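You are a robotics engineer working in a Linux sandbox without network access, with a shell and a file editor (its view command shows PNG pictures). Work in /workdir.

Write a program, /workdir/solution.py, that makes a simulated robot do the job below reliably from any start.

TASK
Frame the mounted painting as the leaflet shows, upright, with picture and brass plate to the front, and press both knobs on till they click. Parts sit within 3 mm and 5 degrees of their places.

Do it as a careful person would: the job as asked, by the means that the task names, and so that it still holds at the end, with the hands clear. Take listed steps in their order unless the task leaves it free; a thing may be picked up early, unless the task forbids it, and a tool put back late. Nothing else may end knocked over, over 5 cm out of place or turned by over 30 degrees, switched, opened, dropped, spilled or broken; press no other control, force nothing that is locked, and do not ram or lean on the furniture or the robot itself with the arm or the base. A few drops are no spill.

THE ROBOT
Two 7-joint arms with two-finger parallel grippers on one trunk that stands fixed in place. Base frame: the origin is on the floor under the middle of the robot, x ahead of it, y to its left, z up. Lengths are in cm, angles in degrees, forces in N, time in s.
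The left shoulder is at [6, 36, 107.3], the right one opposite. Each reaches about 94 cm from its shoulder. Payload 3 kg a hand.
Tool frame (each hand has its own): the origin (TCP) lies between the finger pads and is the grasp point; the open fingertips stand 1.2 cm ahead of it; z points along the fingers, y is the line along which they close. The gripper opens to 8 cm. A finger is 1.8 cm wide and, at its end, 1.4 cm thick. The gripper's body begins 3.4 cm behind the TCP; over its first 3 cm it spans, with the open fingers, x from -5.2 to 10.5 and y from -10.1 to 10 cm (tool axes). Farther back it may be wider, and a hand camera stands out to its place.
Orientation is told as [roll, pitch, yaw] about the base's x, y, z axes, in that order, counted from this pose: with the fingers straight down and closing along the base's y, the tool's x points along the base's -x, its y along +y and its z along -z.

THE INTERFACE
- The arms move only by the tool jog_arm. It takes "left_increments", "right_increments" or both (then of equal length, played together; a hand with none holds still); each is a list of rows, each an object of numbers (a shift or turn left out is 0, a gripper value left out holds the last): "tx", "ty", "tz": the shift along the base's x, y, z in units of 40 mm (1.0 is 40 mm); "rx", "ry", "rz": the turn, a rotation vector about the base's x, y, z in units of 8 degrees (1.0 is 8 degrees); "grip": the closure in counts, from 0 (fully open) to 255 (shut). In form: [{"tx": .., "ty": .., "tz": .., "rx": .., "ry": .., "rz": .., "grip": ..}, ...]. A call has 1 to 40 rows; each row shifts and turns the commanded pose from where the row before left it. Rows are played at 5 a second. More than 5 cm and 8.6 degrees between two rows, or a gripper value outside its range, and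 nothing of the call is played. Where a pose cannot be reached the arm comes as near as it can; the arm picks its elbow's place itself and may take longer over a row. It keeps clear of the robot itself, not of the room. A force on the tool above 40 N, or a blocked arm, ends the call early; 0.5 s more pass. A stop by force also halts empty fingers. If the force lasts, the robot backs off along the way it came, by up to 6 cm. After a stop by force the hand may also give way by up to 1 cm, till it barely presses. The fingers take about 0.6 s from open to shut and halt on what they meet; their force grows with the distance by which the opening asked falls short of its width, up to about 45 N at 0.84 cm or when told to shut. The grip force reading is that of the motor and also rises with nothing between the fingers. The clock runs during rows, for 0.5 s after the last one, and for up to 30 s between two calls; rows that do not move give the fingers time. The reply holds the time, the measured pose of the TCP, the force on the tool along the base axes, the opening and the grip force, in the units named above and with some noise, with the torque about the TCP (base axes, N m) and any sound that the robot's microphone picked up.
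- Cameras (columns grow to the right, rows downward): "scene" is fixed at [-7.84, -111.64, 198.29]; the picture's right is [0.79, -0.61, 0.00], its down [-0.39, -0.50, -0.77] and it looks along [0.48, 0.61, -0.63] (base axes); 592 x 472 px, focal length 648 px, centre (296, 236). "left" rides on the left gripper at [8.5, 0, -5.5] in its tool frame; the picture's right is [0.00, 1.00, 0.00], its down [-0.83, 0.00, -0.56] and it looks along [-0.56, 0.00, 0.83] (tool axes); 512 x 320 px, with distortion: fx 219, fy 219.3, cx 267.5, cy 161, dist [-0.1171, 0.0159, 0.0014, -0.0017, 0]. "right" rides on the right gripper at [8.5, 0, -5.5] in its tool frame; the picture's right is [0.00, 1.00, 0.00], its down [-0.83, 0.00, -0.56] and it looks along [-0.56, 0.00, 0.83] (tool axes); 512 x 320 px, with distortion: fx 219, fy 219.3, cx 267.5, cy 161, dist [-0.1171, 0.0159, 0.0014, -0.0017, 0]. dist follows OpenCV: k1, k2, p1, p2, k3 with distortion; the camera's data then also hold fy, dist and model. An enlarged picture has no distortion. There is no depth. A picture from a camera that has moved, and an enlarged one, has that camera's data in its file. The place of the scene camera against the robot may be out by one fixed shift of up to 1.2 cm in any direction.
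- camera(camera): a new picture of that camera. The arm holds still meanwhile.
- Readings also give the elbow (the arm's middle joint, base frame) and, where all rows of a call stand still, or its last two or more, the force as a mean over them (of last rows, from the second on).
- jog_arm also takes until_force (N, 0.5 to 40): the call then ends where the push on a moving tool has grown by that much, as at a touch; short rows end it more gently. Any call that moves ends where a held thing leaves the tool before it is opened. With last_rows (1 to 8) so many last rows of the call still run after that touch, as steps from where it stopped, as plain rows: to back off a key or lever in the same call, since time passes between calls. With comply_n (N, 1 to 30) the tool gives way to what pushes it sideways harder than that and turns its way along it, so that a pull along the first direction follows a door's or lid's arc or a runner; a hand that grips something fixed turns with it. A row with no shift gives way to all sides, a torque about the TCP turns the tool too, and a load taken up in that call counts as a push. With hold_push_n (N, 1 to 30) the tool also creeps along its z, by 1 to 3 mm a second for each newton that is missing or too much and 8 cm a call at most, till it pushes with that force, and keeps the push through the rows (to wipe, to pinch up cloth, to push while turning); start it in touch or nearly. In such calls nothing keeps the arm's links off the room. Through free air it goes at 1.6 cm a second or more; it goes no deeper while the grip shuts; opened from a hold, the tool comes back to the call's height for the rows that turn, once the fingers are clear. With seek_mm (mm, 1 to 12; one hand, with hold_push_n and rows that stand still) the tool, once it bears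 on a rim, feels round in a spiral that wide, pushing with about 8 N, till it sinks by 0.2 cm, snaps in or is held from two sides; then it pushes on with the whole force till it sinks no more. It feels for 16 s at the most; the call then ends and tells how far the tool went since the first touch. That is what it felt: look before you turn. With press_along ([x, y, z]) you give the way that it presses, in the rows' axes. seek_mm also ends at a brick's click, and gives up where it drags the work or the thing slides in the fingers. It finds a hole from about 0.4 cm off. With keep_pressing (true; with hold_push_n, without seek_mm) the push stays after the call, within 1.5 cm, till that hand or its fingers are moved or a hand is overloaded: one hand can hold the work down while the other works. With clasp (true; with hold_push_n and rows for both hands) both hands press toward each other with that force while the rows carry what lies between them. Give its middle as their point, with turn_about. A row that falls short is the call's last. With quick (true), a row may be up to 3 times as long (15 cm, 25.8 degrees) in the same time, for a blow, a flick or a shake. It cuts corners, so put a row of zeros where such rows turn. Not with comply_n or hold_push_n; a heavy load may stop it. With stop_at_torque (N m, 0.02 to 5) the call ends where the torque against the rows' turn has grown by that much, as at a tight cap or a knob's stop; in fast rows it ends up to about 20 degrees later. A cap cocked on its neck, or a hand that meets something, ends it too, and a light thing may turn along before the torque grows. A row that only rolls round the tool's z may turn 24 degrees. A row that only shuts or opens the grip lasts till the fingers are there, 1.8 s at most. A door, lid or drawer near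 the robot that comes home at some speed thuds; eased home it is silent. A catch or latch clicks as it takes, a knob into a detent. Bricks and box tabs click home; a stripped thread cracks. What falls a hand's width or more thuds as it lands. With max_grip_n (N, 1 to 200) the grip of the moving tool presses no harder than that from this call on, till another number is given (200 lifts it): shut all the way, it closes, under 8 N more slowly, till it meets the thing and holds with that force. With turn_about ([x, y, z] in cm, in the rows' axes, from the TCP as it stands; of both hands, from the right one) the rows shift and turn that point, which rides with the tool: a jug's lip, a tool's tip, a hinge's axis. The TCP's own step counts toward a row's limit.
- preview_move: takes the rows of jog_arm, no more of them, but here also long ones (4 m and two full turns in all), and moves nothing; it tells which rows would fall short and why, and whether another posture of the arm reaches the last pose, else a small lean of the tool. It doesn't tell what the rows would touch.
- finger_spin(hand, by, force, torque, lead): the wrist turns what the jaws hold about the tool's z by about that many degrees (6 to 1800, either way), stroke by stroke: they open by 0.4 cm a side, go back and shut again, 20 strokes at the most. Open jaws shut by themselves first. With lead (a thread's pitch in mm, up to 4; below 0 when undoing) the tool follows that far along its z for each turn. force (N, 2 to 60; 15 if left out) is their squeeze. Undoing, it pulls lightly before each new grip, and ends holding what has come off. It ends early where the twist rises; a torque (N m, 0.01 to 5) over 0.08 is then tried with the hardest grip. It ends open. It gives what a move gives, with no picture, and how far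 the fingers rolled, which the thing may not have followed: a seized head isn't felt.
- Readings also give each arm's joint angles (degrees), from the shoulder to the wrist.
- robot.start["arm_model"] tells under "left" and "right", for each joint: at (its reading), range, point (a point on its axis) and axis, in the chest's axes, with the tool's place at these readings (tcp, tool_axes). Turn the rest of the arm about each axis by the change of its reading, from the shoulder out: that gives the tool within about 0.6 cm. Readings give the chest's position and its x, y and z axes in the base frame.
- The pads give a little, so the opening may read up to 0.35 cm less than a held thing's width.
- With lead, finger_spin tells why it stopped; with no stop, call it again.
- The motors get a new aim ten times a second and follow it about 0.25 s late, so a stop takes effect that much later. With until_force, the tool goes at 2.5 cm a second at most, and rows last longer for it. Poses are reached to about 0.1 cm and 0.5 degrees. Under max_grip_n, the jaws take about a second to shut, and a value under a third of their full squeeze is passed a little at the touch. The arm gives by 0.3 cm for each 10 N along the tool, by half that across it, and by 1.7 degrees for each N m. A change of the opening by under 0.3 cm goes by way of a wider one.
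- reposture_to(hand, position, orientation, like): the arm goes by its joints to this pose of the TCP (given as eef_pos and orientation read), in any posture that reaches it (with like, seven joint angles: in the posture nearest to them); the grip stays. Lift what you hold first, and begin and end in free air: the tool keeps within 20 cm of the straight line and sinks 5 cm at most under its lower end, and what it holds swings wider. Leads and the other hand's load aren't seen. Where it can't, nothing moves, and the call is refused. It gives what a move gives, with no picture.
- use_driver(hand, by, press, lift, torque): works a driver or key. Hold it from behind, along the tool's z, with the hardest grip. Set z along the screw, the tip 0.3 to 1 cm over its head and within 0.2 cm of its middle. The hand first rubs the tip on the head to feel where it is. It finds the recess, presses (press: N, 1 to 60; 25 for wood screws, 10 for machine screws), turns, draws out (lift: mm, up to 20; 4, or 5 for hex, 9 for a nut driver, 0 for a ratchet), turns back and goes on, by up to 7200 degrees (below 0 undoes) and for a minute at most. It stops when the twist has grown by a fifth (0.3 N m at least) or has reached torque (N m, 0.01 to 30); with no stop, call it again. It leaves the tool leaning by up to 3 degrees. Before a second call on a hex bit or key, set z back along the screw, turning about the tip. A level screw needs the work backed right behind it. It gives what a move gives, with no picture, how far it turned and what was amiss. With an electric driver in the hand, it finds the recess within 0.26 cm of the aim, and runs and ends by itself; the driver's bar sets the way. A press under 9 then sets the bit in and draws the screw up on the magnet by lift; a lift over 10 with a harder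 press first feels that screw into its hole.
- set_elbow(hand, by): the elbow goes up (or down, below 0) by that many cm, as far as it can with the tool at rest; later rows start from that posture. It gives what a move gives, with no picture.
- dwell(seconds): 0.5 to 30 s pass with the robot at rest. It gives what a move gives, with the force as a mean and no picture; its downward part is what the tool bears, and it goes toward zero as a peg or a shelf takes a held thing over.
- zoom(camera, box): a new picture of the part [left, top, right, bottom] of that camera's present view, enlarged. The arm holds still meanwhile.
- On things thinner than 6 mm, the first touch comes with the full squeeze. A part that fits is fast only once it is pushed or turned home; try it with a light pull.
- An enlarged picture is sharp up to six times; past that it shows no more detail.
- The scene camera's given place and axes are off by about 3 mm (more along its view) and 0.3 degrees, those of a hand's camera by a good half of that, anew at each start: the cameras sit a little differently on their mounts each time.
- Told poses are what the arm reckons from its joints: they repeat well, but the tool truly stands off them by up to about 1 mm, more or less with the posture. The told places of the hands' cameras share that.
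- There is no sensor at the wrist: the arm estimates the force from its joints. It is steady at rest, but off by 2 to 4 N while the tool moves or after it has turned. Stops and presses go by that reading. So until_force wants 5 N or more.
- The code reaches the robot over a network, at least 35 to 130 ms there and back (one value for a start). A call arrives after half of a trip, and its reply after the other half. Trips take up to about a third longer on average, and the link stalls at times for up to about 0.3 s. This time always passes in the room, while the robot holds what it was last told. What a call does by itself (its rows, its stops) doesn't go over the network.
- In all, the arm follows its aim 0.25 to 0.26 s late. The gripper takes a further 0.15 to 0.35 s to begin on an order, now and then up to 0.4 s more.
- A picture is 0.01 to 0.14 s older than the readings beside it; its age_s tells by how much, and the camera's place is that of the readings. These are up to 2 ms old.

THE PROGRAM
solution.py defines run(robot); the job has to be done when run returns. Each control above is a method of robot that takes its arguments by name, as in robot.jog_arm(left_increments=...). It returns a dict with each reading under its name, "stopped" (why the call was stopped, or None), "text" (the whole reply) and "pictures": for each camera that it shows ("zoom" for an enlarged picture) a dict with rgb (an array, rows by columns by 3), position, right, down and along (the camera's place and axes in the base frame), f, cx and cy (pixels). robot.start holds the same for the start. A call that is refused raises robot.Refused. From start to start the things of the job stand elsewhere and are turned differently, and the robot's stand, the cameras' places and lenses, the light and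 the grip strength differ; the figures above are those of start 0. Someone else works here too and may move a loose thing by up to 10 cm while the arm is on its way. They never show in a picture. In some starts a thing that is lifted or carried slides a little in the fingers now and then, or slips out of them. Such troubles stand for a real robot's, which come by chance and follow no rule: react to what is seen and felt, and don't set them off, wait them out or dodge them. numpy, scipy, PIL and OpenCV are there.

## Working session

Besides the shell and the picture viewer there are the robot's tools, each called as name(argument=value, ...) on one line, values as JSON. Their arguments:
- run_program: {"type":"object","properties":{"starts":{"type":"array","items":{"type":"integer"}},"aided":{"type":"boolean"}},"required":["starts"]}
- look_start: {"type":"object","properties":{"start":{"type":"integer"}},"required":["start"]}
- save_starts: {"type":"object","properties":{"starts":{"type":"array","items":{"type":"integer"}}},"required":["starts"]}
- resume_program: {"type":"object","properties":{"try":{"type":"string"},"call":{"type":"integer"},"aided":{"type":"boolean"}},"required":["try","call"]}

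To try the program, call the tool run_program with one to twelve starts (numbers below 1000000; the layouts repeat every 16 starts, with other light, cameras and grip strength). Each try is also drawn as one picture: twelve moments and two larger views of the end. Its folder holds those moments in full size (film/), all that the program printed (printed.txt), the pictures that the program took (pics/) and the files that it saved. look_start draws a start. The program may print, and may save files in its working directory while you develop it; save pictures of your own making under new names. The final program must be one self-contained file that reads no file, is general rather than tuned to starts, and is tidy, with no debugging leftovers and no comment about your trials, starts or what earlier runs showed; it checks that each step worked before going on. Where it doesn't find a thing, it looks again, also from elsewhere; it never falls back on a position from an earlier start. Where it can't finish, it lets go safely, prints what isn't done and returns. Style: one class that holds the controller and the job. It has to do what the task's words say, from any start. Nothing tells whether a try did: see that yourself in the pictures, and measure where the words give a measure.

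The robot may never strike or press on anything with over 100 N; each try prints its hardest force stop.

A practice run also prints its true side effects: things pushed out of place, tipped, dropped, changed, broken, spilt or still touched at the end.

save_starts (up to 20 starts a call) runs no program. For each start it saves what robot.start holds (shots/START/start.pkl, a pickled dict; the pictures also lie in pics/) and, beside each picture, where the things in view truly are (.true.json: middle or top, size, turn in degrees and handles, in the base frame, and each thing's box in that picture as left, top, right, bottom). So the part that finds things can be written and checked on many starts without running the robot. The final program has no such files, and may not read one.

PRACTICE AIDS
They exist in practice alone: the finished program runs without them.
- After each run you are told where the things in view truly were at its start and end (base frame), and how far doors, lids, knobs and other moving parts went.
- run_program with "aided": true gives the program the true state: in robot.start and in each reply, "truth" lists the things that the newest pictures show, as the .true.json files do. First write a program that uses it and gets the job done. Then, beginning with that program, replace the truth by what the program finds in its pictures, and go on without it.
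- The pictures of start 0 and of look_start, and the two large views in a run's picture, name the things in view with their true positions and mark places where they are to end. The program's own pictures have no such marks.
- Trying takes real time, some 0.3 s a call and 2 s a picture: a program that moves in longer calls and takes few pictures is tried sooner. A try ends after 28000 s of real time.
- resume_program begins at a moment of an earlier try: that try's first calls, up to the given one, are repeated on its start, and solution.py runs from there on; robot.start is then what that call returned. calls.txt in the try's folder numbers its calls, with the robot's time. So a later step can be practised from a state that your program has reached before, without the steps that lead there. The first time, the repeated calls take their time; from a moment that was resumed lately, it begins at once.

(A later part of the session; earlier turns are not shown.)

```bash
cd /workdir/dev; sed -n 1,460p ctl.py
```

```text
# ---------------------------------------------------------------- grasps

def top_grasp(height, yaw, lean=0.0):
    """The tool from above in a part's axes; at yaw +-90 the fingers close along the part's x."""
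    return shift(0, 0, height) @ turn(X, lean) @ turn(Z, yaw) @ DOWN


def seating_grasps(kind):
    """Grasps with which a part can be put in its place, each with a penalty."""
    if kind == "knob":
        return [(top_grasp(1.55, yaw), 0.0) for yaw in range(0, 360, 30)]
    if kind == "rail":
        return [(top_grasp(1.5, yaw), 0.0) for yaw in (90, -90)]
    if kind == "post":
        return [(top_grasp(POST_HEIGHT - 0.8, yaw, lean), abs(lean) / 8) for yaw in (90, -90) for lean in (0, 12, -12)]
    holds = ((2.25 if kind == "mount" else 2.7, 0, 0.0), (1.9, 0, 1.5), (1.9, 12, 3.0), (1.9, -12, 3.0))
    return [(shift(0, y, 0) @ top_grasp(SHEET_HEIGHT - depth, yaw, lean), penalty + abs(y) / 4)
            for y in (0, 3, -3) for yaw in (90, -90) for depth, lean, penalty in holds]


def leaning_grasps(kind):
    """Grasps on a standing knob or a flat rail that keep the hand off what stands beside it."""
    if kind == "knob":
        return [(top_grasp(1.8, yaw) @ turn(Y, lean), 2.0) for yaw in range(0, 360, 30) for lean in (25, -25)]
    if kind == "rail":
        return [(shift(0, y, 0) @ top_grasp(1.7, yaw, lean), 1.5 + abs(y) / 4 + abs(lean) / 20)
                for y in (0, 4, -4) for yaw in (90, -90) for lean in (0, 20, -20)]
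    return []


def side_grasps(kind):
    """Grasps that leave the top of a part free for the other hand."""
    if kind == "post":
        return [(shift(0, 0, z) @ turn(Z, face) @ top_grasp(0, yaw, 90 + lean)
                 @ shift(0, 0, -abs(lean) / 75 if face % 180 else -0.45), abs(z - 8.5) / 4 + abs(lean) / 25)
                for z in (1.5, 3.5, 5.5, 7, 8.5, 10.5, 12.5) for face in (0, 90, 180, 270)
                for yaw in (90, -90) for lean in (0, 15, -15, 30, -30)]
    if kind == "rail":
        return [(shift(0, y, RAIL_HEIGHT / 2) @ turn(Y, face) @ top_grasp(0.8, yaw), 0.0)
                for y in (7.8, -7.8) for face in (90, -90) for yaw in (90, -90)]
    if kind in GROOVE_X:
        grasps = [(shift(0, side * (SHEET_WIDTH / 2 - BITE), 0) @ top_grasp(z, yaw, -side * lean), abs(z - 9) / 8)
                  for side in (1, -1) for z in (2, 6, 9, 12, 15.8) for yaw in (90, -90) for lean in range(45, 136, 15)]
        room = box_clearance([grasp for grasp, _ in grasps], PALM, SHAPES[kind].boxes)
        return list(itertools.compress(grasps, room > 0.5))
    return []


def edge_grasps():
    """Grasps square on any of a sheet's four edges."""
    sides = [(0, SHEET_HEIGHT, SHEET_WIDTH), (90, SHEET_WIDTH, SHEET_HEIGHT)]
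    return [(SHEET_MIDDLE @ turn(X, side + end) @ shift(0, along, 0) @ top_grasp(across / 2 - BITE, yaw),
             abs(along) / 4 + side / 90) for side, across, length in sides for end in (0, 180)
            for along in np.linspace(1.2 - length / 2, length / 2 - 1.2, 9) for yaw in (90, -90)]


def scooping_route(pose, grasp, skew):
    """The tool's poses that put a finger under a fallen sheet's edge, raise it about the far edge and bite deeper."""
    square, way = pose @ grasp, []
    far = apply(square, (0, 0, 2 * (inverse(grasp) @ SHEET_MIDDLE)[2, 3] + BITE))
    skew *= 1 if square[2, 1] > 0 else -1
    lip = 1.05 * np.cos(np.radians(skew))
    for share in np.linspace(0, 1, 4):
        raised, askew = about(far, turn(square[:3, 0], share * skew)) @ square, (1 - share) * skew
        way.append(raised @ shift(0, 0, lip / np.cos(np.radians(askew)) - BITE) @ turn(X, askew) @ shift(0, 0, lip - FINGERTIP))
    return [way[0] @ shift(0, 0, -back) for back in (6.5, 3.2)] + way + [raised], [shift(0, 0, 4) @ raised]


def knob_grasps(knob, yaws, ways):
    """Grasps on a knob however it rests. ways: how far off and above its middle, lean, roll and penalty."""
    return [(inverse(knob.pose) @ placed(*middle_of(knob), yaw) @ shift(off, 0, above) @ turn(Y, lean)
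             @ turn(Z, roll) @ DOWN, penalty) for yaw in yaws for off, above, lean, roll, penalty in ways]


def tumbling_grasps(knob):
    """Leaning grasps on a fallen knob, such that leaning the other way turns its head up."""
    head = knob.pose[:3, 2]
    yaws = range(0, 360, 30) if head[2] < -0.85 else [np.degrees(np.arctan2(head[1], head[0]))]
    return knob_grasps(knob, yaws, [(0.5, 0.76, 24, 180, 0), (0.55, 0.85, 48, 0, 0)])


def rescuing_grasps(knob):
    """Grasps that only serve to bring a knob from a tight place to where there is room."""
    head = knob.pose[:3, 2]
    yaws = np.degrees(np.arctan2(head[1], head[0])) + (np.arange(0, 360, 15) if abs(head[2]) > 0.85 else np.array(
        [side + off for side in range(0, 360, 90) for off in (0, 12, -12)]))
    ways = ((0, 0.5, 0, 6), (0.2, 0.7, 25, 8), (0.35, 0.7, 45, 9), (0.3, 0.6, 65, 10), (0.65, 0.65, 45, 12), (0.65, 0.6, 65, 13))
    return [(grasp, penalty + 5 * abs(grasp[2, 1])) for roll in (0, 180)
            for grasp, penalty in knob_grasps(knob, yaws, [(*way[:3], roll, way[3]) for way in ways])]


def knob_attitudes(pose, grasp):
    """Ways to tip a held knob for putting it down: best so that it stands, else so that it lies."""
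    tipped = [pose @ grasp @ turn(Y, angle) @ inverse(grasp) for angle in (0, 24, -24, 48, -48, 72, -72)]
    return sorted([pose for pose in tipped if (pose @ grasp)[2, 2] < -0.6],
                  key=lambda pose: round(-pose[2, 2] if pose[2, 2] > STANDS else abs(pose[2, 2]), 2))[:4]


def approaches(part):
    """How the open fingers may come to a part: twist, tilt, spare opening, and the risk in that."""
    kind = part.kind
    if is_fallen_sheet(part):
        return [(0, skew, 2.8, (skew / 30) ** 2) for skew in (0, 20, 35, 43, 50, 56, 62)]
    if kind in GROOVE_X:
        return [(0, tilt, 3.0 if tilt < 24 else 4.0 if tilt < 36 else 4.6, tilt / 12) for tilt in range(0, 43, 6)]
    twists, tilts = (0,) if kind == "knob" else (0, 12, -12), (0,) if kind == "rail" else (0, 10, -10)
    return [(twist, tilt, spare, abs(twist) / 8 + abs(tilt) / 4 + 0.8 * (spare < 2))
            for twist in twists for tilt in tilts for spare in (1.0, 2.0)]


def sliding_way(start, end, lag=1.0):
    """Poses that take a sheet with its block across the table: it turns, slides face first and turns again.

    Raised a little in its slot, the sheet doesn't rock the block. As the block lags, it goes too far and back.
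    """
    step, spin = difference(start, end)
    swing, far = 0.0, step
    if np.linalg.norm(step) > 0.8:
        swing = (np.degrees(np.arctan2(step[1], step[0])) - yaw_of(start) - spin[2] / 2 + 90) % 180 - 90 + spin[2] / 2
        far = step + lag * unit(step)
    way = [start @ turn(Z, share * swing) for share in (0, 0.5, 1)]
    way += [shift(offset) @ way[-1] for offset in (step / 2, far, step)] + [end]
    return [shift(0, 0, 0.6) @ pose for pose in way] + [end]


def grasp_width(kind, grasp):
    return 2.2 if kind == "knob" else 2 * float(np.abs(grasp[:3, 1]) @ SHAPES[kind].boxes[0][1])


def pinched(kind, grasp):
    """The grasp after the flat pads have squared and centred the part."""
    axis = unit(grasp[:3, 1] * [1, 1, 0]) if kind == "knob" and abs(grasp[2, 1]) < 0.9 else np.round(grasp[:3, 1])
    exact = shift(grasp[:3, 3] - axis * (axis @ (grasp[:3, 3] - SHAPES[kind].boxes[0][0][:3, 3])))
    exact[:3, :3] = Rotation.align_vectors([axis], [grasp[:3, 1]])[0].as_matrix() @ grasp[:3, :3]
    return squared(exact)


def leaving_room(kind, grasps, others):
    """Those of the grasps beside which a second hand can take the part with one of the others."""
    def hand(grasp):
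        return moved(grasp, PALM + finger_boxes(grasp_width(kind, grasp) + 2.5))

    if not others:
        return []
    second = np.array([stacked(hand(other))[0] for other, _ in others])
    halves = stacked(hand(others[0][0]))[1]
    return [(grasp, penalty) for grasp, penalty in grasps if clearance(second, halves, hand(grasp)).max() > 2.0]


def joint_line(a, b, spacing=2.5):
    """Postures on the straight line from a to b, between which no point of the arm moves more than the spacing."""
    return np.linspace(a, b, int(np.abs(b - a) @ JOINT_LEVER / spacing) + 2)


REST = {hand: placed(46, 40 * SIDE[hand], 120) @ DOWN for hand in HANDS}
JOINT_LEVER = np.radians([75, 75, 45, 55, 25, 35, 15])
ON_TABLE = np.array([0.5, 0.5, 0, 0, 0, 4])
FALLEN = np.array([0.5, 0.5, 0.05, 5, 5, 15])
PROPPED = np.array([0.5, 0.5, 0.5, 5, 5, 4])
IN_SLOT = np.array([0.5, 0.5, 0, 0, 1, 4])
BETWEEN_PADS = np.array([0.5, 0.01, 0.5, 0.03, 4, 0.03])
IN_SOCKET = np.array([0.03, 0.03, 0, 2, 0.2, 1.5])
MOVABLE = ("post", "rail", "knob", *GROOVE_X)
STANDING = np.array([0.2, 0.2, 0.05, 0.1, 0.1, 1])
SEATED = np.array([0.03, 0.03, 0.5, 0.1, 0.1, 0.1])
PUSH = {"post": 22, "rail": 14, "knob": 32}
STANDS = 0.88
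ARM_SLACK = 0.12
BITE = 1.4  # how far from a sheet's edge it is taken
SAG = 2.5  # room left under a carried sheet, which may slide in the fingers


class Framer:
    """Controls the robot and does the job. A step that goes wrong raises RuntimeError."""

    def __init__(self, robot):
        self.robot, self.reading = robot, robot.start
        self.chain = {hand: arm_chain(robot.start, hand) for hand in HANDS}
        self.lens = {hand: robot.start["pictures"][hand] for hand in HANDS}
        self.mount = {hand: camera_mount(robot.start, hand) for hand in HANDS}
        self.table_low, self.table_high = np.array([54.0, -95, 70]), np.array([125.0, 43, 75])
        self.table_tint = {}
        self.parts, self.unknown, self.site = [], [], None
        self.bound, self.facing = {}, {}
        self.random = np.random.default_rng(0)
        self.clicked, self.variety, self.trouble, self.faults = False, 0.0, None, []

    # ------------------------------------------------------------ state

    def send(self, control, **arguments):
        reply = getattr(self.robot, control)(**arguments)
        if "left_eef_pos" in reply:
            self.reading = reply
            self.clicked |= bool(re.search("heard:.*(snap|click)", reply["text"]))
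            for part in self.parts:
                if part.holder:
                    part.pose = self.tool(part.holder) @ part.in_hand
        return reply

    def tool(self, hand):
        return tool_pose(self.reading[f"{hand}_eef_pos"], self.reading[f"{hand}_orientation"])

    def angles(self, hand):
        return np.array(self.reading[f"{hand}_joint angles"])

    def opening(self, hand):
        return self.reading[f"{hand}_grip_width"]

    def load(self, hand):
        return next((part for part in self.parts if part.holder == hand), None)

    def held(self):
        return [part for part in self.parts if part.holder]

    def all_of(self, *kinds):
        return [part for part in self.parts if part.kind in kinds]

    def but(self, group):
        return [part for part in self.parts if not any(part is member for member in group)]

    @property
    def plinth(self):
        return self.all_of("plinth")[0]

    @property
    def frame(self):
        return [self.plinth] + [part for part in self.parts if part.seat is not None]

    def hand_boxes(self, hand, opening=None, loaded=True):
        """The boxes of a hand, and of what it holds, in the tool's axes."""
        boxes = PALM + finger_boxes(self.opening(hand) if opening is None else opening)
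        part = self.load(hand)
        return boxes + moved(part.in_hand, SHAPES[part.kind].boxes) if part and loaded else boxes

    def whole_arm(self, hand, angles=None, opening=None):
        angles = self.angles(hand) if angles is None else angles
        poses, halves = arm_boxes(self.chain[hand], angles, self.hand_boxes(hand, opening, loaded=False))
        return list(zip(poses[0], halves))

    def obstacles(self, hand, ignore=(), other_arm=True):
        parts = [part for part in self.but(ignore) if part.holder != hand]
        fixed = [box(self.table_low, self.table_high), SHOULDER[OTHER[hand]]] + TRUNK + self.unknown
        return fixed + boxes_of(parts) + (self.whole_arm(OTHER[hand]) if other_arm else [])

    def check_loads(self):
        for hand in HANDS:
            part = self.load(hand)
            if part and self.opening(hand) < 0.2 * part.width:
                part.holder, self.parts = None, self.but([part])
                self.set_opening(hand, 2)
                raise RuntimeError(f"the {part.kind} slipped out of the {hand} hand")

    # ------------------------------------------------------------ planning

    def plans(self, hand, routes, carried, obstacles, penalty=0.0, margin=0.15, most=120):
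        """Some of the routes (lists of tool poses) that the arm can follow freely, the cheapest first."""
        routes = np.array(routes)
        if not len(routes):
            return []
        penalty = self.random.uniform(0, self.variety, len(routes)) + penalty
        flange = routes[:, :, :3, 3] - FLANGE * routes[:, :, :3, 2] - self.chain[hand].points[0]
        along = (flange * routes[:, :, :3, 2]).sum(-1)
        across = np.sqrt(np.maximum((flange ** 2).sum(-1) - along ** 2, 0))
        index = np.nonzero(np.hypot(along, across - WRIST_OFFSET).max(1) < ARM_LENGTH)[0]
        index = index[np.argsort(penalty[index], kind="stable")]
        free = []
        for first in range(0, len(index), most):
            batch = index[first:first + most]
            room = box_clearance(routes[batch].reshape(-1, 4, 4), carried, obstacles)
            free += list(batch[room.reshape(len(batch), -1).min(1) > margin])
            if len(free) >= most or free and first + most >= len(index):
                found, free = self.follow(hand, routes, free, carried, obstacles, penalty, margin), []
                if found:
                    return found
        return []

    def follow(self, hand, routes, index, carried, obstacles, penalty, margin):
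        """Works out the arm's postures along the chosen routes, and keeps those in which it is free."""
        chain = self.chain[hand]
        seeds = [self.angles(hand)] + [np.r_[EASY_POSTURE[:6], roll] for roll in (-140, -45, 50)]
        angles, index, steps = np.tile(seeds, (len(index), 1)), np.repeat(index, len(seeds)), []
        for k in range(routes.shape[1]):
            angles, reached = solve_postures(chain, routes[index, k], angles, *((12, 0.0) if k else ()))
            index, angles, steps = index[reached], angles[reached], [s[reached] for s in steps + [angles]]
            if not len(index):
                return []
        steps = np.stack(steps, 1)
        poses, halves = arm_boxes(chain, steps.reshape(-1, 7), carried)
        links = len(chain.links)
        room = np.minimum(clearance(poses[:, :links], halves[:links], obstacles) - 0.5,
                          clearance(poses[:, links:links + len(PALM)], halves[links:links + len(PALM)], obstacles))
        room = room.reshape(len(index), -1).min(1)
        travel = np.abs(steps[:, -1] - self.angles(hand)).max(1) / 300
        cost = penalty[index] + posture_cost(chain, steps).max(1) + 1.2 * np.maximum(1.5 - room, 0) + travel
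        found = {}
        for i in np.argsort(cost):
            if room[i] > margin:
                found.setdefault(index[i], SimpleNamespace(hand=hand, index=index[i], route=routes[index[i]],
                                                           angles=steps[i], cost=cost[i]))
        return list(found.values())

    def joint_path(self, hand, goal, berth):
        """Postures up to the goal, joined by free straight lines that keep a berth from the other arm; or None."""
        chain, start = self.chain[hand], self.angles(hand)
        carried, obstacles, part = self.hand_boxes(hand), self.obstacles(hand, other_arm=False), self.load(hand)
        other_arm, wanted = self.whole_arm(OTHER[hand]), np.array([1.8, berth])
        if part and part.kind in GROOVE_X:
            carried += moved(shift(0, 0, SAG) @ part.in_hand, SHAPES[part.kind].boxes)

        def room(postures):
            poses, halves = arm_boxes(chain, postures, carried)
            least = clearance(poses, halves, obstacles, 3.0)
            if part:
                least = np.minimum(least, self.brink(self.load_middles(hand, postures)))
            return np.c_[least, clearance(poses, halves, other_arm, berth + 1)]

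        def free(postures):
            need = np.minimum(*(least + np.outer(np.abs(postures - end) @ JOINT_LEVER, (0.04, 0.012 * berth))
                                for least, end in zip(ends, (start, goal))))
            return (room(postures) >= np.minimum(need, wanted)).all(1)

        ends = np.minimum(room(np.array([start, goal])), wanted + 0.2) - 0.15
        path = self.any_path(hand, start, goal, free)
        return self.low_path(hand, [start] + path, free) or path if part and path else path

    def brink(self, points):
        """How far the points lie inside the table's edges."""
        return np.minimum(points[..., :2] - self.table_low[:2], self.table_high[:2] - points[..., :2]).min(-1)

    def load_middles(self, hand, postures):
        chain, part = self.chain[hand], self.load(hand)
        return (forward(chain, postures)[:, 6] @ chain.tool @ part.in_hand @ SHAPES[part.kind].boxes[0][0])[:, :3, 3]

    def low_path(self, hand, corners, free):
        """Reroutes a path over a grid so that the load stays low and off the table's edges; None if that fails."""
        def risk(postures):
            middles = self.load_middles(hand, postures)
            height = middles[:, 2] - self.table_high[2]
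            return 0.2 + height / 20 + ((2 + 0.4 * height) / np.maximum(self.brink(middles), 1)) ** 2

        def cheapest(nodes, reach):
            lengths, risks = np.abs(nodes[:, None] - nodes) @ JOINT_LEVER, risk(nodes)
            costs, checked = np.where(lengths < reach, 4 + lengths * (risks[:, None] + risks) / 2, 0), set()
            for _ in range(300):
                onward, way = dijkstra(csr_array(costs), indices=len(nodes) - 1, return_predecessors=True)[1], [0]
                while onward[way[-1]] >= 0:
                    way.append(onward[way[-1]])
                fresh = set(zip(way[1:], way)) - checked
                if not fresh:
                    return list(nodes[way]) if len(way) > 1 else None
                for a, b in fresh:
                    line = joint_line(nodes[a], nodes[b])
                    costs[a, b] = costs[b, a] = free(line).all() * (4 + lengths[a, b] * risk(line).mean())
                checked |= fresh
            return None

        chain, seeds = self.chain[hand], joint_line(corners[0], corners[-1], 14)
        tools = forward(chain, seeds)[:, 6] @ chain.tool
        tools[:, :3, 3] = np.linspace(tools[0, :3, 3], tools[-1, :3, 3], len(seeds))
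        offsets = np.array([shift(x, 0, z) for x in (-8, -4, 0, 4, 8, 13) for z in (-10, -5, 0, 3, 7, 11, 16, 21)])
        grid = solve_postures(chain, (offsets @ tools[:, None]).reshape(-1, 4, 4), np.repeat(seeds, len(offsets), 0), 10, 0.0)[0]
        known = np.concatenate([joint_line(a, b, 10)[1:] for a, b in zip(corners, corners[1:])])
        way = cheapest(np.r_[corners[:1], grid[free(grid)], known], 42)
        return way and (cheapest(np.array(way), np.inf) or way)[1:]

    def any_path(self, hand, start, goal, free):
        """A free path, found by growing trees of postures from both ends; or None."""
        def advance(a, b):
            """How far the arm gets on the straight line from posture a to b, and whether it arrives."""
            line = joint_line(a, b)
            blocked = np.nonzero(~free(line))[0]
            return (line[max(blocked[0] - 2, 0)], False) if len(blocked) else (b, True)

        def grow(tree, target):
            branch = min(tree, key=lambda branch: np.linalg.norm((branch[-1] - target) * JOINT_LEVER))
            reached, arrived = advance(branch[-1], target)
            tree.append(branch + [reached])
            return arrived

        if advance(start, goal)[1]:
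            return [goal]
        chain = self.chain[hand]
        tools = forward(chain, [start, goal])[:, 6] @ chain.tool
        lifts = np.array([shift(x, y * SIDE[hand], z) for x, y in ((0, 0), (-6, 0), (0, 15)) for z in (8, 16, 24, 0)])
        raised = solve_postures(chain, (lifts @ tools[:, None]).reshape(-1, 4, 4),
                                np.repeat([start, goal], len(lifts), 0), 15, 0.0)[0].reshape(2, -1, 7)
        trees = [[start]], [[goal]]
        for k in range(500):
            this, pick = k % 2, k // 2
            if pick < len(lifts):
                target = raised[this, pick]
            else:
                share, (a, b) = self.random.uniform(), self.random.integers(len(lifts), size=2)
                target = raised[0, a] * share + raised[1, b] * (1 - share)
                target += self.random.normal(0, [7, 7, 7, 7, 14, 14, 20]) * (1 + k / 150)
            grow(trees[this], np.clip(target, chain.limits[:, 0] + 9, chain.limits[:, 1] - 9))
            if grow(trees[1 - this], trees[this][-1][-1]):
                corners, path = trees[0][-1] + trees[1][-1][-2::-1], [start]
                while len(corners) > 1:
                    corners = corners[next((i for i in range(len(corners) - 1, 1, -1) if advance(corners[0], corners[i])[1]), 1):]
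                    path.append(corners[0])
                return path[1:]
        return None

    # ------------------------------------------------------------ moving

    def travel(self, hand, goal):
        """Brings an arm through free air into a posture, by another way if the robot halts it on the first."""
        for berth in (6, 10, 2):
            path = self.joint_path(hand, goal, berth) if np.abs(goal - self.angles(hand)).max() > 1 else []
            if path is not None and all(self.swing(hand, a, b) for a, b in zip([self.angles(hand)] + path, path)):
                return
        raise RuntimeError(f"the {hand} arm finds no free way")

    def swing(self, hand, start, end):
        """Moves an arm along a straight line of postures, and tells whether it got to the end."""
        chain = self.chain[hand]
        pieces = int((np.abs(end - start) / [40, 30, 40, 40, 60, 50, 90]).max()) + 1
        for angles in np.linspace(start, end, pieces + 1)[1:]:
            way = forward(chain, np.linspace(self.angles(hand), angles, 5)[1:])[:, 6] @ chain.tool
            turns = Rotation.from_matrix((way[-1] @ inverse(DOWN))[:3, :3]).as_euler("xyz", degrees=True)
            try:
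                reply = self.send("reposture_to", hand=hand, position=way[-1][:3, 3].tolist(),
                                  orientation=turns.tolist(), like=angles.tolist())
            except self.robot.Refused:
                reply = self.glide(hand, *way)
            self.check_loads()
            if reply["stopped"]:
                raise RuntimeError(f"the {hand} arm was stopped on its way")
            if distance(self.tool(hand), way[-1])[0] > 1.0:
                return False
        return True

    def glide(self, hand, *poses, step=2.0, hold=0, **options):
        """Moves the tool along straight lines through the poses."""
        rows, here = [], self.tool(hand)
        for pose in poses:
            offset, spin = difference(here, pose)
            count = int(max(np.linalg.norm(offset) / step, np.linalg.norm(spin) / min(3 * step, 7))) + 1
            values = np.r_[offset / 4, spin / 8] / count
            rows += [dict(zip(("tx", "ty", "tz", "rx", "ry", "rz"), values.tolist()))] * count
            here = pose
        rows += [{"tx": 0.0}] * hold
        for first in range(0, len(rows), 40):
            reply = self.send("jog_arm", **{f"{hand}_increments": rows[first:first + 40]}, **options)
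            if reply["stopped"]:
                break
        self.check_loads()
        return reply

    def nudge(self, hand, offset, **options):
        return self.glide(hand, shift(np.array(offset, float)) @ self.tool(hand), **options)

    def set_opening(self, hand, width):
        if width == 0 or abs(width - self.opening(hand)) > 0.3:
            self.send("jog_arm", **{f"{hand}_increments": [{"grip": int(round(255 * (1 - min(width, 8) / 8)))}]})

    def settle(self, hand, goal, tip, tolerance=0.03):
```

```bash
cd /workdir/dev; sed -n 461,900p ctl.py
```

```text
        """Moves the tool to the goal and, sinking a little, works off the joints' play at a point in its axes."""
        self.glide(hand, goal, step=1.0, hold=1)
        if distance(self.tool(hand), goal)[1] > 0.45:
            self.glide(hand, goal, hold=1)
        for k in range(7):
            miss = (apply(goal, tip) - apply(self.tool(hand), tip)) * [1, 1, 0]
            if k and np.abs(miss).max() < tolerance:
                break
            self.nudge(hand, 0.7 * miss - (0.04 if k else 0.15) * Z, hold=1)

    def rest(self, hand):
        if self.load(hand) is None and distance(self.tool(hand), REST[hand])[0] > 2:
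            self.travel(hand, solve_postures(self.chain[hand], REST[hand][None], [np.r_[EASY_POSTURE[:6], 0]])[0][0])

    # ------------------------------------------------------------ looking

    def look_at(self, hand, points, toward, reach, spread=20.0, subject=(), extra=()):
        """Brings a hand's camera where it sees the points from about the given direction."""
        centre, toward = points.mean(0), unit(np.array(toward, float))
        across = unit(np.cross(toward, X if abs(toward[0]) < 0.7 else Z))
        blocking = boxes_of([p for p in self.but(subject) if p.kind != "pane"]) + self.whole_arm(OTHER[hand])
        poses, penalty = [], []
        for off, around in [(0, 0)] + list(itertools.product((spread / 2, spread), range(0, 360, 60))):
            way = apply(turn(toward, around) @ turn(across, off), toward)
            for scale in (1.0, 1.25):
                eye = shift(centre + way * reach * scale)
                sideways = unit(np.cross(way, np.cross(across, way)))
                eye[:3, :3] = np.c_[sideways, np.cross(-way, sideways), -way]
                unseen = hidden(eye[:3, 3], points, blocking).mean()
                for roll in range(0, 360, 30):
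                    camera = eye @ turn(Z, roll) @ turn(X, -11)
                    local = apply(inverse(camera), points)
                    spot = local[:, :2] / np.maximum(local[:, 2:], 0.1)
                    outside = ((np.abs(spot[:, 0]) > 1.1) | (spot[:, 1] < -0.72) | (spot[:, 1] > 0.25)).mean()
                    poses.append(camera @ inverse(self.mount[hand]))
                    penalty.append(off / spread + 3 * (scale - 1) + 6 * unseen + 4 * outside + self.random.uniform(0, 0.3))
        found = self.plans(hand, np.array(poses)[:, None], self.hand_boxes(hand, 8), self.obstacles(hand) + list(extra),
                           penalty, margin=2.0, most=150)
        if not found:
            if spread > 50:
                raise RuntimeError(f"the {hand} camera finds no place to look from")
            return self.look_at(hand, points, toward, 1.1 * reach, spread + 16, subject, extra)
        postures = [plan.angles[0] for plan in found]
        gap = clearance(*arm_boxes(self.chain[hand], postures, self.hand_boxes(hand)), self.whole_arm(OTHER[hand]), 10.0)
        self.travel(hand, postures[np.argmin([plan.cost for plan in found] - 0.35 * gap)])
        self.set_opening(hand, 8)

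    def photo(self, hand, points=None, border=1.0):
        """An enlarged picture of the points, or of all that the hand's camera sees."""
        lens = self.lens[hand]
        size = np.array(lens["rgb"].shape[1::-1], float)
        low, high = np.zeros(2), size
        if points is not None:
            local = apply(inverse(self.tool(hand) @ self.mount[hand]), points)
            local[:, 2] = np.maximum(local[:, 2], 0.6 * np.linalg.norm(local[:, :2], axis=1))
            matrix = np.array([[lens["f"], 0, lens["cx"]], [0, lens["f"], lens["cy"]], [0, 0, 1]])
            pixels = cv2.projectPoints(local, np.zeros(3), np.zeros(3), matrix, np.array(lens["dist"], float))[0][:, 0]
            pad = border * lens["f"] / local[:, 2:]
            low, high = np.clip((pixels - pad).min(0), 0, size), np.clip((pixels + pad).max(0), 0, size)
            half = np.maximum((high - low) / 2, size / 12)
            middle = np.clip((low + high) / 2, half, size - half)
            low, high = middle - half, middle + half
        reply = self.send("zoom", camera=hand, box=np.r_[low, high].round().astype(int).tolist())
        robot = moved(self.tool(hand), finger_boxes(self.opening(hand)) + PALM[:2]) + self.whole_arm(OTHER[hand])
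        return make_view(hand, reply["pictures"]["zoom"], self.tool(hand) @ self.mount[hand], robot)

    def measure(self, views, bodies, view_slack=0.0, **options):
        return fit(views, bodies, self.but([part for body in bodies for part in body[0]]), view_slack, **options)

    def group_of(self, part):
        """The parts that stand or lie together with this one."""
        if part.kind == "plinth":
            return [part] + [other for other in self.parts if other.seat is not None]
        return [part] + ([part.block] if part.block else [])

    def body(self, part):
        """A part on the table as a body for fitting."""
        if part.block:
            return self.group_of(part), part.pose, IN_SLOT
        slack = PROPPED if is_propped(part) or part.kind in GROOVE_X else ON_TABLE
        return self.group_of(part), shift(middle_of(part)), FALLEN if part.kind == "knob" and part.pose[2, 2] < 0.9 else slack

    def misfit(self, group, views):
        """The area by which the outline of a group on the table differs from what the pictures show."""
        middle, half = boxes_of([group[0].block or group[0]])[0]
        reach = np.linalg.norm(half) + 2
        spots = lattice(shift(*middle[:2, 3], self.table_high[2]), (reach, reach, 0), 0.4).reshape(-1, 3)
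        outside = (np.abs(apply(inverse(middle), spots + 0.6 * Z)) - half).max(1)
        inner, around = spots[outside < -0.35] + 0.6 * Z, spots[(outside < 1.6) & (self.brink(spots) > 2.2)]
        if not len(inner) or not len(around):
            return 0.0
        wrong = []
        for view in views:
            bare = self.mask(view)
            missing, inside = look_up(view, bare, inner)
            if inside.mean() > 0.3:
                inside &= ~hidden(view.pose[:3, 3], inner, boxes_of(self.all_of(*GROOVE_X)), 0.15)
                clear, shown = look_up(view, bare, around)
                shown &= ~hidden(view.pose[:3, 3], around, boxes_of(self.but(group) + group) + view.robot, 0.45)
                wrong.append(0.16 * (missing[inside].sum() + (1 - clear[shown]).sum()))
        return float(np.median(wrong)) if wrong else 99.0

    def match(self, part, views, reach=1.5, swing=9):
        """Fits a part on the table to the pictures; returns how well it fits, from 0 to 1."""
        group, spot = self.group_of(part), shift(middle_of(part))
        motions = plane_motions(spot, reach, 0.25, swing, 1.5)
        move_group(group, likely_motions(views, group, self.but(group), motions, 0.15)[0])
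        share, count = self.measure([copy.copy(view) for view in views], [self.body(part)], ARM_SLACK * (len(views) > 1))[0]
        return share * min(1, count / 20) / (1 + (self.misfit(group, views) / 1.5) ** 2)

    def match_propped(self, bar, views):
        """Like match, for a post or the rail that may lie with one end, or both, on something else."""
        flat, along, trials = bar.pose, unit(length_of(bar) * [1, 1, 0]), []
        foot = np.r_[middle_of(bar)[:2], self.table_high[2]]
        lifts = [about(foot - 9 * end * along, turn(np.cross(end * along, Z), pitch))
                 for end in (1, -1) for pitch in (5, 11, 18, 26)]
        for lift in lifts + [shift(0, 0, PLINTH_HEIGHT)]:
            bar.pose = lift @ flat
            trials.append((self.match(bar, views, 2.0, 6), bar.pose))
        bar.pose = max(trials, key=lambda trial: trial[0])[1]
        return self.match(bar, views, 0.5, 1.5)

    def ground(self, points):
        """The points moved up or down onto the table, or onto the flat part that lies there."""
        points = np.array(points)
        points[..., 2] = self.table_high[2]
        for part in self.all_of("plinth", "block", "rail"):
            if part.holder is None and not is_propped(part):
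                middle, half = boxes_of([part])[0]
                over = (np.abs(apply(inverse(middle), points * [1, 1, 0] + middle[2, 3] * Z)) < half).all(-1)
                points[..., 2] = np.maximum(points[..., 2], over * (middle[2, 3] + np.abs(middle[2, :3]) @ half))
        return points

    def match_knob(self, knob, views, reach):
        """Like match, for a knob that may stand, lie on its side or rest on its head."""
        spot, trials = shift(self.ground(middle_of(knob))), []
        for (rest, _), step in zip(resting_poses("knob"), (360, 30, 40, 90)):
            for yaw in range(0, 360, step):
                knob.pose = spot @ turn(Z, yaw) @ rest
                move_group([knob], likely_motions(views, [knob], self.but([knob]), plane_motions(spot, reach, 0.2, 0, 1), 0.15)[0])
                share, count = self.measure(views, [self.body(knob)])[0]
                quality = share * min(1, count / 15) / (1 + self.misfit([knob], views) ** 2)
                quality *= min(1, 2 * self.colour_share(views, "brass", lattice(shift(middle_of(knob)), [0.4] * 3, 0.2)))
                trials.append((quality * (1.07 if rest[2, 2] > 0.5 else 1), knob.pose))
                if quality > 0.9 and rest[2, 2] > 0.5:
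                    return quality
        quality, knob.pose = max(trials, key=lambda trial: trial[0])
        return quality

    def refind(self, part, views, reach=1.5):
        """Updates where a part on the table is; raises if the pictures don't show it near there."""
        before = part.pose
        if (self.match_knob if part.kind == "knob" else self.match)(part, views, reach) < 0.4:
            move_group(self.group_of(part), before @ inverse(part.pose))
            part.examined = False
            raise RuntimeError(f"the {part.kind} is not where it was")

    def examine(self, part):
        """Looks closely from two sides at a newly found part, to tell on which of its sides it rests."""
        hand, points = "left" if middle_of(part)[1] > -6 else "right", corners_of(boxes_of([part]))
        self.rest(OTHER[hand])
        views = []
        for side in (1, -1):
            self.look_at(hand, points, (-0.4, 0.6 * side, 1), 19 if part.kind == "knob" else 26, 16, [part])
            views.append(self.photo(hand, points, 3.0))
        if part.kind in BARS:
            self.match_sides(part, views)
        self.refind(part, views)
        if part.kind == "painting":
            self.find_picture(part, views)
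        part.examined = True

    def match_sides(self, bar, views):
        """Tries a post or the rail on each of its sides and either way round, and keeps what fits best."""
        along, trials = length_of(bar), [(self.match(bar, views) - 0.1, bar.pose)]
        heading = np.degrees(np.arctan2(along[1], along[0])) + 90 * (bar.kind == "rail")
        spot = placed(*middle_of(bar)[:2], self.table_high[2], heading)
        for match in (self.match, self.match_propped):
            for rest, _ in resting_poses(bar.kind):
                bar.pose = spot @ rest
                trials.append((match(bar, views) - 0.1 * is_propped(bar), bar.pose))
            quality, bar.pose = max(trials, key=lambda trial: trial[0])
            if quality > 0.8:
                break

    def still_there(self, part, hand):
        """Whether a hand's camera, from where it is, shows a part's edges where they should be."""
        group, before = self.group_of(part), part.pose
        share, count = self.measure([self.photo(hand, corners_of(boxes_of(group)), 1.5)], [self.body(part)])[0]
        move_group(group, before @ inverse(part.pose))
        return share > 0.45 or count < 15

    def calibrate(self, hand):
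        """Finds how a hand's camera really sits, from where it shows the open fingers' pads."""
        self.set_opening(hand, 8)
        for _ in range(2):
            tool = self.tool(hand)
            pads = new_part("open pads", tool)
            view = self.photo(hand, apply(tool, SHAPES[pads.kind].edges[:, :3]), 1.4)
            view.robot = []
            shifts = np.array([shift(*step) for step in itertools.product(np.arange(-0.7, 0.75, 0.1), repeat=3)])
            move_group([pads], likely_motions([view], [pads], [], shifts, 0.08)[0])
            if self.measure([view], [([pads], view.pose, np.array([0.3, 0.3, 0.3, 0, 0, 0.1]))])[0][0] > 0.75:
                self.mount[hand] = inverse(pads.pose) @ view.pose
                return
            self.nudge(hand, 8 * Z + 8 * SIDE[hand] * Y)

    def best_fit(self, part, views, motions, frame, slack, count=8):
        """Fits a part from where it is and from the likeliest of the motions, and keeps the best fit."""
        start, trials = part.pose, []
        for motion in [np.eye(4)] + likely_motions(views, [part], self.but([part]), motions, 0.15, count):
            part.pose = motion @ start
            share, points = self.measure(views, [([part], frame, slack)])[0]
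            trials.append((share * min(1, points / 15) + (0 if trials else 0.08), part.pose))
        quality, part.pose = max(trials, key=lambda trial: trial[0])
        return quality

    def inspect_load(self, part, views, reach=2.7):
        """Measures how a held part sits between the fingers; a post is also tried end for end."""
        tool = self.tool(part.holder)
        part.pose = tool @ inverse(pinched(part.kind, inverse(part.in_hand)))
        motions = plane_motions(tool @ turn(X, 90), min(reach, 0.9) if part.kind == "knob" else reach, 0.3, 24, 1.0)
        reversed_pose = about(middle_of(part), turn(tool[:3, 1], 180)) @ part.pose
        quality = self.best_fit(part, views, motions, tool, BETWEEN_PADS)
        if part.kind == "post" and abs(part.pose[:3, 2] @ tool[:3, 2]) < 0.9:
            fitted, part.pose = part.pose, reversed_pose
            other = self.best_fit(part, views, motions, tool, BETWEEN_PADS)
            quality, part.pose = (other, part.pose) if other > max(quality + 0.1, 0.75) else (quality, fitted)
        if quality > 0.45:
            part.in_hand = squared(inverse(tool) @ part.pose)
        part.pose = tool @ part.in_hand
        return quality > 0.45

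    def ribbing(self, post, hand):
        """How strongly the side of a post that faces a hand's camera is striped like its grooves."""
        side = np.sign(apply(inverse(post.pose), (self.tool(hand) @ self.mount[hand])[:3, 3])[1])
        face = apply(post.pose, GROOVED_FACE * [1, side, 1])
        view = self.photo(hand, face.reshape(-1, 3))
        pixels = project(view, face)
        covered = hidden(view.pose[:3, 3], face.reshape(-1, 3), view.robot, 0.3).reshape(face.shape[:2])
        shown = (in_picture(view, pixels) & ~covered).all(0)
        if shown.sum() < 5:
            raise RuntimeError("the post's side can't be seen")
        across = GROOVED_FACE[:, 0, 0]
        profile = np.log(sample(view.rgb.sum(-1).astype(np.float32) + 20, pixels)[:, shown]).mean(1)
        profile = (profile - np.polyval(np.polyfit(across, profile, 2), across)) * np.hanning(len(across))
        return side, 4 * abs((profile * np.exp(2j * np.pi * across / 0.66)).mean())

    def find_grooves(self, post, hand):
        side, strength = self.ribbing(post, hand)
        if (strength > 0.08) != (side > 0):
            post.pose, post.in_hand = post.pose @ turn(Z, 180), post.in_hand @ turn(Z, 180)

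    def find_picture(self, painting, views):
        """Tells the painting's front, and which way is up, by where the bouquet's leaves show."""
        flip = max(SHEET_FLIPS, key=lambda flip: max(self.shares(views, "leaves", painting.pose @ flip, LEAVES), default=0.03))
        painting.pose = painting.pose @ flip
        if painting.holder:
            painting.in_hand = painting.in_hand @ flip

    # ------------------------------------------------------------ taking and giving

    def close_on(self, hand, part, grasp):
        """Shuts the fingers on a part and tells whether they hold something of its width."""
        self.set_opening(hand, 0)
        width = grasp_width(part.kind, grasp)
        return max(0.3 * width, width - 0.45) < self.opening(hand) < width + 0.25

    def take_hold(self, hand, part):
        part.holder, part.width = hand, self.opening(hand)
        part.in_hand = inverse(pinched(part.kind, inverse(part.pose) @ self.tool(hand)))
        part.pose = self.tool(hand) @ part.in_hand

    def pick_route(self, hand, part, grasp, twist, tilt):
        """The tool's poses up to where the fingers shut, and those that follow.

        Fingers that come twisted or tilted against a part square it as they shut. A sheet beyond
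        the reach of an upright hand is hooked by its top edge and leaned over, block and all.
        """
        square = part.pose @ grasp
        if is_fallen_sheet(part):
            return scooping_route(part.pose, grasp, tilt)
        if not part.block:
            spin = turn(Z, twist) @ turn(np.cross(square[:3, 1], Z), tilt)
            tool = shift(0, 0, 0.02 * abs(tilt)) @ about(square[:3, 3], spin) @ square
            return [tool @ shift(0, 0, -6.5), tool @ shift(0, 0, -3.2), tool], [shift(0, 0, 5) @ tool]
        near = np.sign(part.pose[:3, 0] @ (self.chain[hand].points[0] - part.pose[:3, 3]))
        coming = []
        for share in (0, 0.5, 1):
            pose = part.pose @ about((3 * near, 0, -SLOT_FLOOR), turn(Y, near * share * 0.55 * tilt))
            skew = (1 - share) * tilt
            centring = np.tan(np.radians(near * skew)) * (SHEET_HEIGHT + 1.2 - grasp[2, 3]) / 2
            coming.append(pose @ about(SHEET_HEIGHT * Z, turn(Y, near * skew)) @ shift(centring) @ grasp)
        way = sliding_way(pose, self.bound[part.kind]) if part.kind in self.bound else [pose]
        going = [pose @ grasp for pose in way + [way[-1] @ shift(0, 0, 4.5)]]
        return [coming[0] @ shift(0, 0, -back) for back in (6.4, 3.2)] + coming, going

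    def pick_plan(self, part, choices, extra=(), ignore=()):
        """The best way to take a part, or None. choices: for each hand, its grasps with their penalties."""
        found = []
        for hand, grasps in choices.items():
            obstacles = self.obstacles(hand, list(ignore) + [part] * (part.kind in GROOVE_X), other_arm=False) + list(extra)
            alike = {}
            for grasp, penalty in grasps:
                tool = part.pose @ grasp
                if tool[2, 2] < 0.05 and (abs(tool[2, 1]) < 0.2 or is_fallen_sheet(part)):
                    for twist, tilt, spare, risk in approaches(part)[:1 if part.kind in self.bound else None]:
                        opening = round(grasp_width(part.kind, grasp), 1) + spare
                        alike.setdefault(opening, []).append(((grasp, twist, tilt), penalty + risk))
            for opening, options in alike.items():
                routes = [sum(self.pick_route(hand, part, *option[0]), [])[::-1] for option in options]
                for plan in self.plans(hand, routes, self.hand_boxes(hand, opening), obstacles,
                                       [option[1] for option in options])[:1]:
                    plan.approach, plan.opening = options[plan.index][0], opening
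                    found.append(plan)
        return min(found, key=lambda plan: plan.cost, default=None)

    def make_way(self, part, choices, waiting=()):
        """A plan for taking a part; what would be in the arm's way is first moved aside."""
        plan = self.pick_plan(part, choices)
        movable = [other for other in self.loose() if other.kind in MOVABLE and not any(other is p for p in (part, *waiting))]
        free = self.pick_plan(part, choices, ignore=[member for other in movable for member in self.group_of(other)])
        if free and (plan is None or plan.cost > free.cost + (8 if part.kind == "knob" else 2.5)):
            swept = [b for angles in free.angles for b in self.whole_arm(free.hand, angles, free.opening)]
            for other in movable:
                if box_clearance([np.eye(4)], boxes_of(self.group_of(other)), swept)[0] < 1.0:
                    if other.block:
                        self.slide_aside(other, swept + self.frame_room())
                    else:
                        self.park(other, swept, (part, *waiting))
            plan = self.pick_plan(part, choices)
        return plan

    def grip(self, part, plan):
        """Shuts the fingers on a part on the table or in its block; returns the pose that lifts it."""
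        if plan is None:
            raise RuntimeError(f"no hand can get at the {part.kind}")
        hand, grasp, block = plan.hand, plan.approach[0], part.block
        self.rest(OTHER[hand])
        self.set_opening(hand, plan.opening)
        self.travel(hand, plan.angles[-1])
        expected = part.pose
        self.refind(part, [self.photo(hand, corners_of(boxes_of(self.group_of(part))), 2.5)])
        if part.kind == "knob":
            head, before = part.pose[:3, 2], expected[:3, 2]
            swing = np.degrees(np.arctan2(np.cross(before, head)[2], before[:2] @ head[:2])) * (abs(before[2]) < 0.85)
            if head @ before > 0.85:
                part.pose = placed(*middle_of(part), swing) @ shift(-apply(expected, KNOB_HEIGHT / 2 * Z)) @ expected
        if distance(part.pose, expected)[1] > 31:
            part.examined = False
            raise RuntimeError(f"the {part.kind} doesn't lie as it seemed to")
        coming, going = self.pick_route(hand, part, *plan.approach)
        self.glide(hand, coming[0])
        blocked = self.glide(hand, *coming[1:3], step=0.5, until_force=9)["stopped"] or not self.still_there(part, hand)
        if not blocked and plan.approach[2] and block:
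            blocked = self.glide(hand, *coming[3:], step=0.5, until_force=9)["stopped"]
        elif not blocked and is_fallen_sheet(part):
            self.set_opening(hand, 0)
            self.glide(hand, *coming[3:-1], step=0.5)
            self.set_opening(hand, 0.8)
            blocked = self.glide(hand, coming[-1], step=0.5)["stopped"]
        if blocked or not self.close_on(hand, part, grasp):
            self.set_opening(hand, plan.opening)
            self.glide(hand, *[pose for pose in coming[2::-1] if pose[2, 3] > self.tool(hand)[2, 3] - 1], step=0.8)
            part.examined = False
            raise RuntimeError(f"the fingers missed the {part.kind}")
        before, part.pose = part.pose, coming[-1] @ inverse(grasp)
        self.take_hold(hand, part)
        part.origin = part.pose
        if part.kind in self.bound:
            self.glide(hand, *going[:-1], step=0.8)
            block.pose = self.bound.pop(part.kind) @ inverse(before) @ block.pose
        return going[-1]

    def pick(self, part, plan):
        """Takes a part and lifts it. If a leaning sheet's block doesn't stay behind, it is set down and lifted anew."""
        lifted, block = self.grip(part, plan), part.block
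        part.block, low = None, self.tool(plan.hand)
        self.glide(plan.hand, lifted, step=0.6)
        if block and plan.approach[2] and self.match(block, [self.photo(plan.hand, corners_of(boxes_of([block])), 3.0)]) < 0.3:
            self.glide(plan.hand, shift(0, 0, 0.6) @ low, step=0.5, until_force=6)
            self.glide(plan.hand, *[between(low, lifted, k / 6) @ turn(X, (-1) ** k) for k in range(1, 6)], lifted, step=0.4)

    def let_go(self, hand, spare=1.6, back=5.0):
        part = self.load(hand)
        if part:
            part.holder = None
        self.set_opening(hand, self.opening(hand) + spare)
        self.glide(hand, self.tool(hand) @ shift(0, 0, -back))

    def hand_over(self, part, grasps):
        """Passes a held part to the other hand, which takes it with one of the grasps."""
        giver, taker = part.holder, OTHER[part.holder]
        is_post = part.kind == "post"
        for _ in range(3):
            self.meet(part, grasps)
            facing = self.tool(giver)[:3, 1]
            facing = facing * np.sign(facing @ (self.chain[taker].points[0] - middle_of(part)))
            if is_post and abs(part.in_hand[1, 1]) < 0.7:
                facing = self.tool(giver)[:3, 2]
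            points = corners_of(boxes_of([part]))
            self.look_at(taker, points, facing + 0.6 * Z + 0.3 * SIDE[taker] * Y, 28, 35, [part])
            if self.inspect_load(part, [self.photo(taker, points, 3.0)]):
                break
        else:
            raise RuntimeError(f"the {part.kind} can't be made out in the {giver} hand")
        if is_post:
            self.find_grooves(part, taker)
        opening = grasp_width(part.kind, grasps[0][0]) + 2.5
        found = self.taking_plans(part, [part.pose], grasps, opening, self.whole_arm(giver))
        if not found:
            self.rest(taker)
            self.meet(part, grasps)
            found = self.taking_plans(part, [part.pose], grasps, opening, self.whole_arm(giver))
        if not found:
            raise RuntimeError(f"the {taker} hand can't get at the {part.kind}")
        grasp = grasps[found[0].index][0]
        self.set_opening(taker, opening)
        self.travel(taker, found[0].angles[-1])
        self.inspect_load(part, [self.photo(taker, corners_of(boxes_of([part])), 2.0)])
        goal = part.pose @ grasp
        self.glide(taker, goal @ shift(0, 0, -3.0))
        blocked = self.glide(taker, goal, step=0.5, until_force=9)["stopped"]
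        if blocked or not self.close_on(taker, part, grasp):
            self.set_opening(taker, opening)
            self.glide(taker, goal @ shift(0, 0, -6))
            raise RuntimeError(f"the {taker} hand missed the {part.kind}")
        self.take_hold(taker, part)
        self.let_go(giver, 2.5)

    def taking_plans(self, part, poses, grasps, opening, extra=(), penalty=0.0):
        taker = OTHER[part.holder]
        routes = [[pose @ grasp @ shift(0, 0, -back) for back in (0, 3, 6.5)] for pose in poses for grasp, _ in grasps]
        penalty = (np.reshape(penalty, (-1, 1)) + [grasp[1] for grasp in grasps]).ravel()
        obstacles = self.obstacles(taker, [part], other_arm=False) + list(extra)
        return self.plans(taker, routes, self.hand_boxes(taker, opening), obstacles, penalty, most=200)

    def meet(self, part, grasps):
        """Holds a part out over the table so that the other hand can take it."""
        giver, taker = part.holder, OTHER[part.holder]
```

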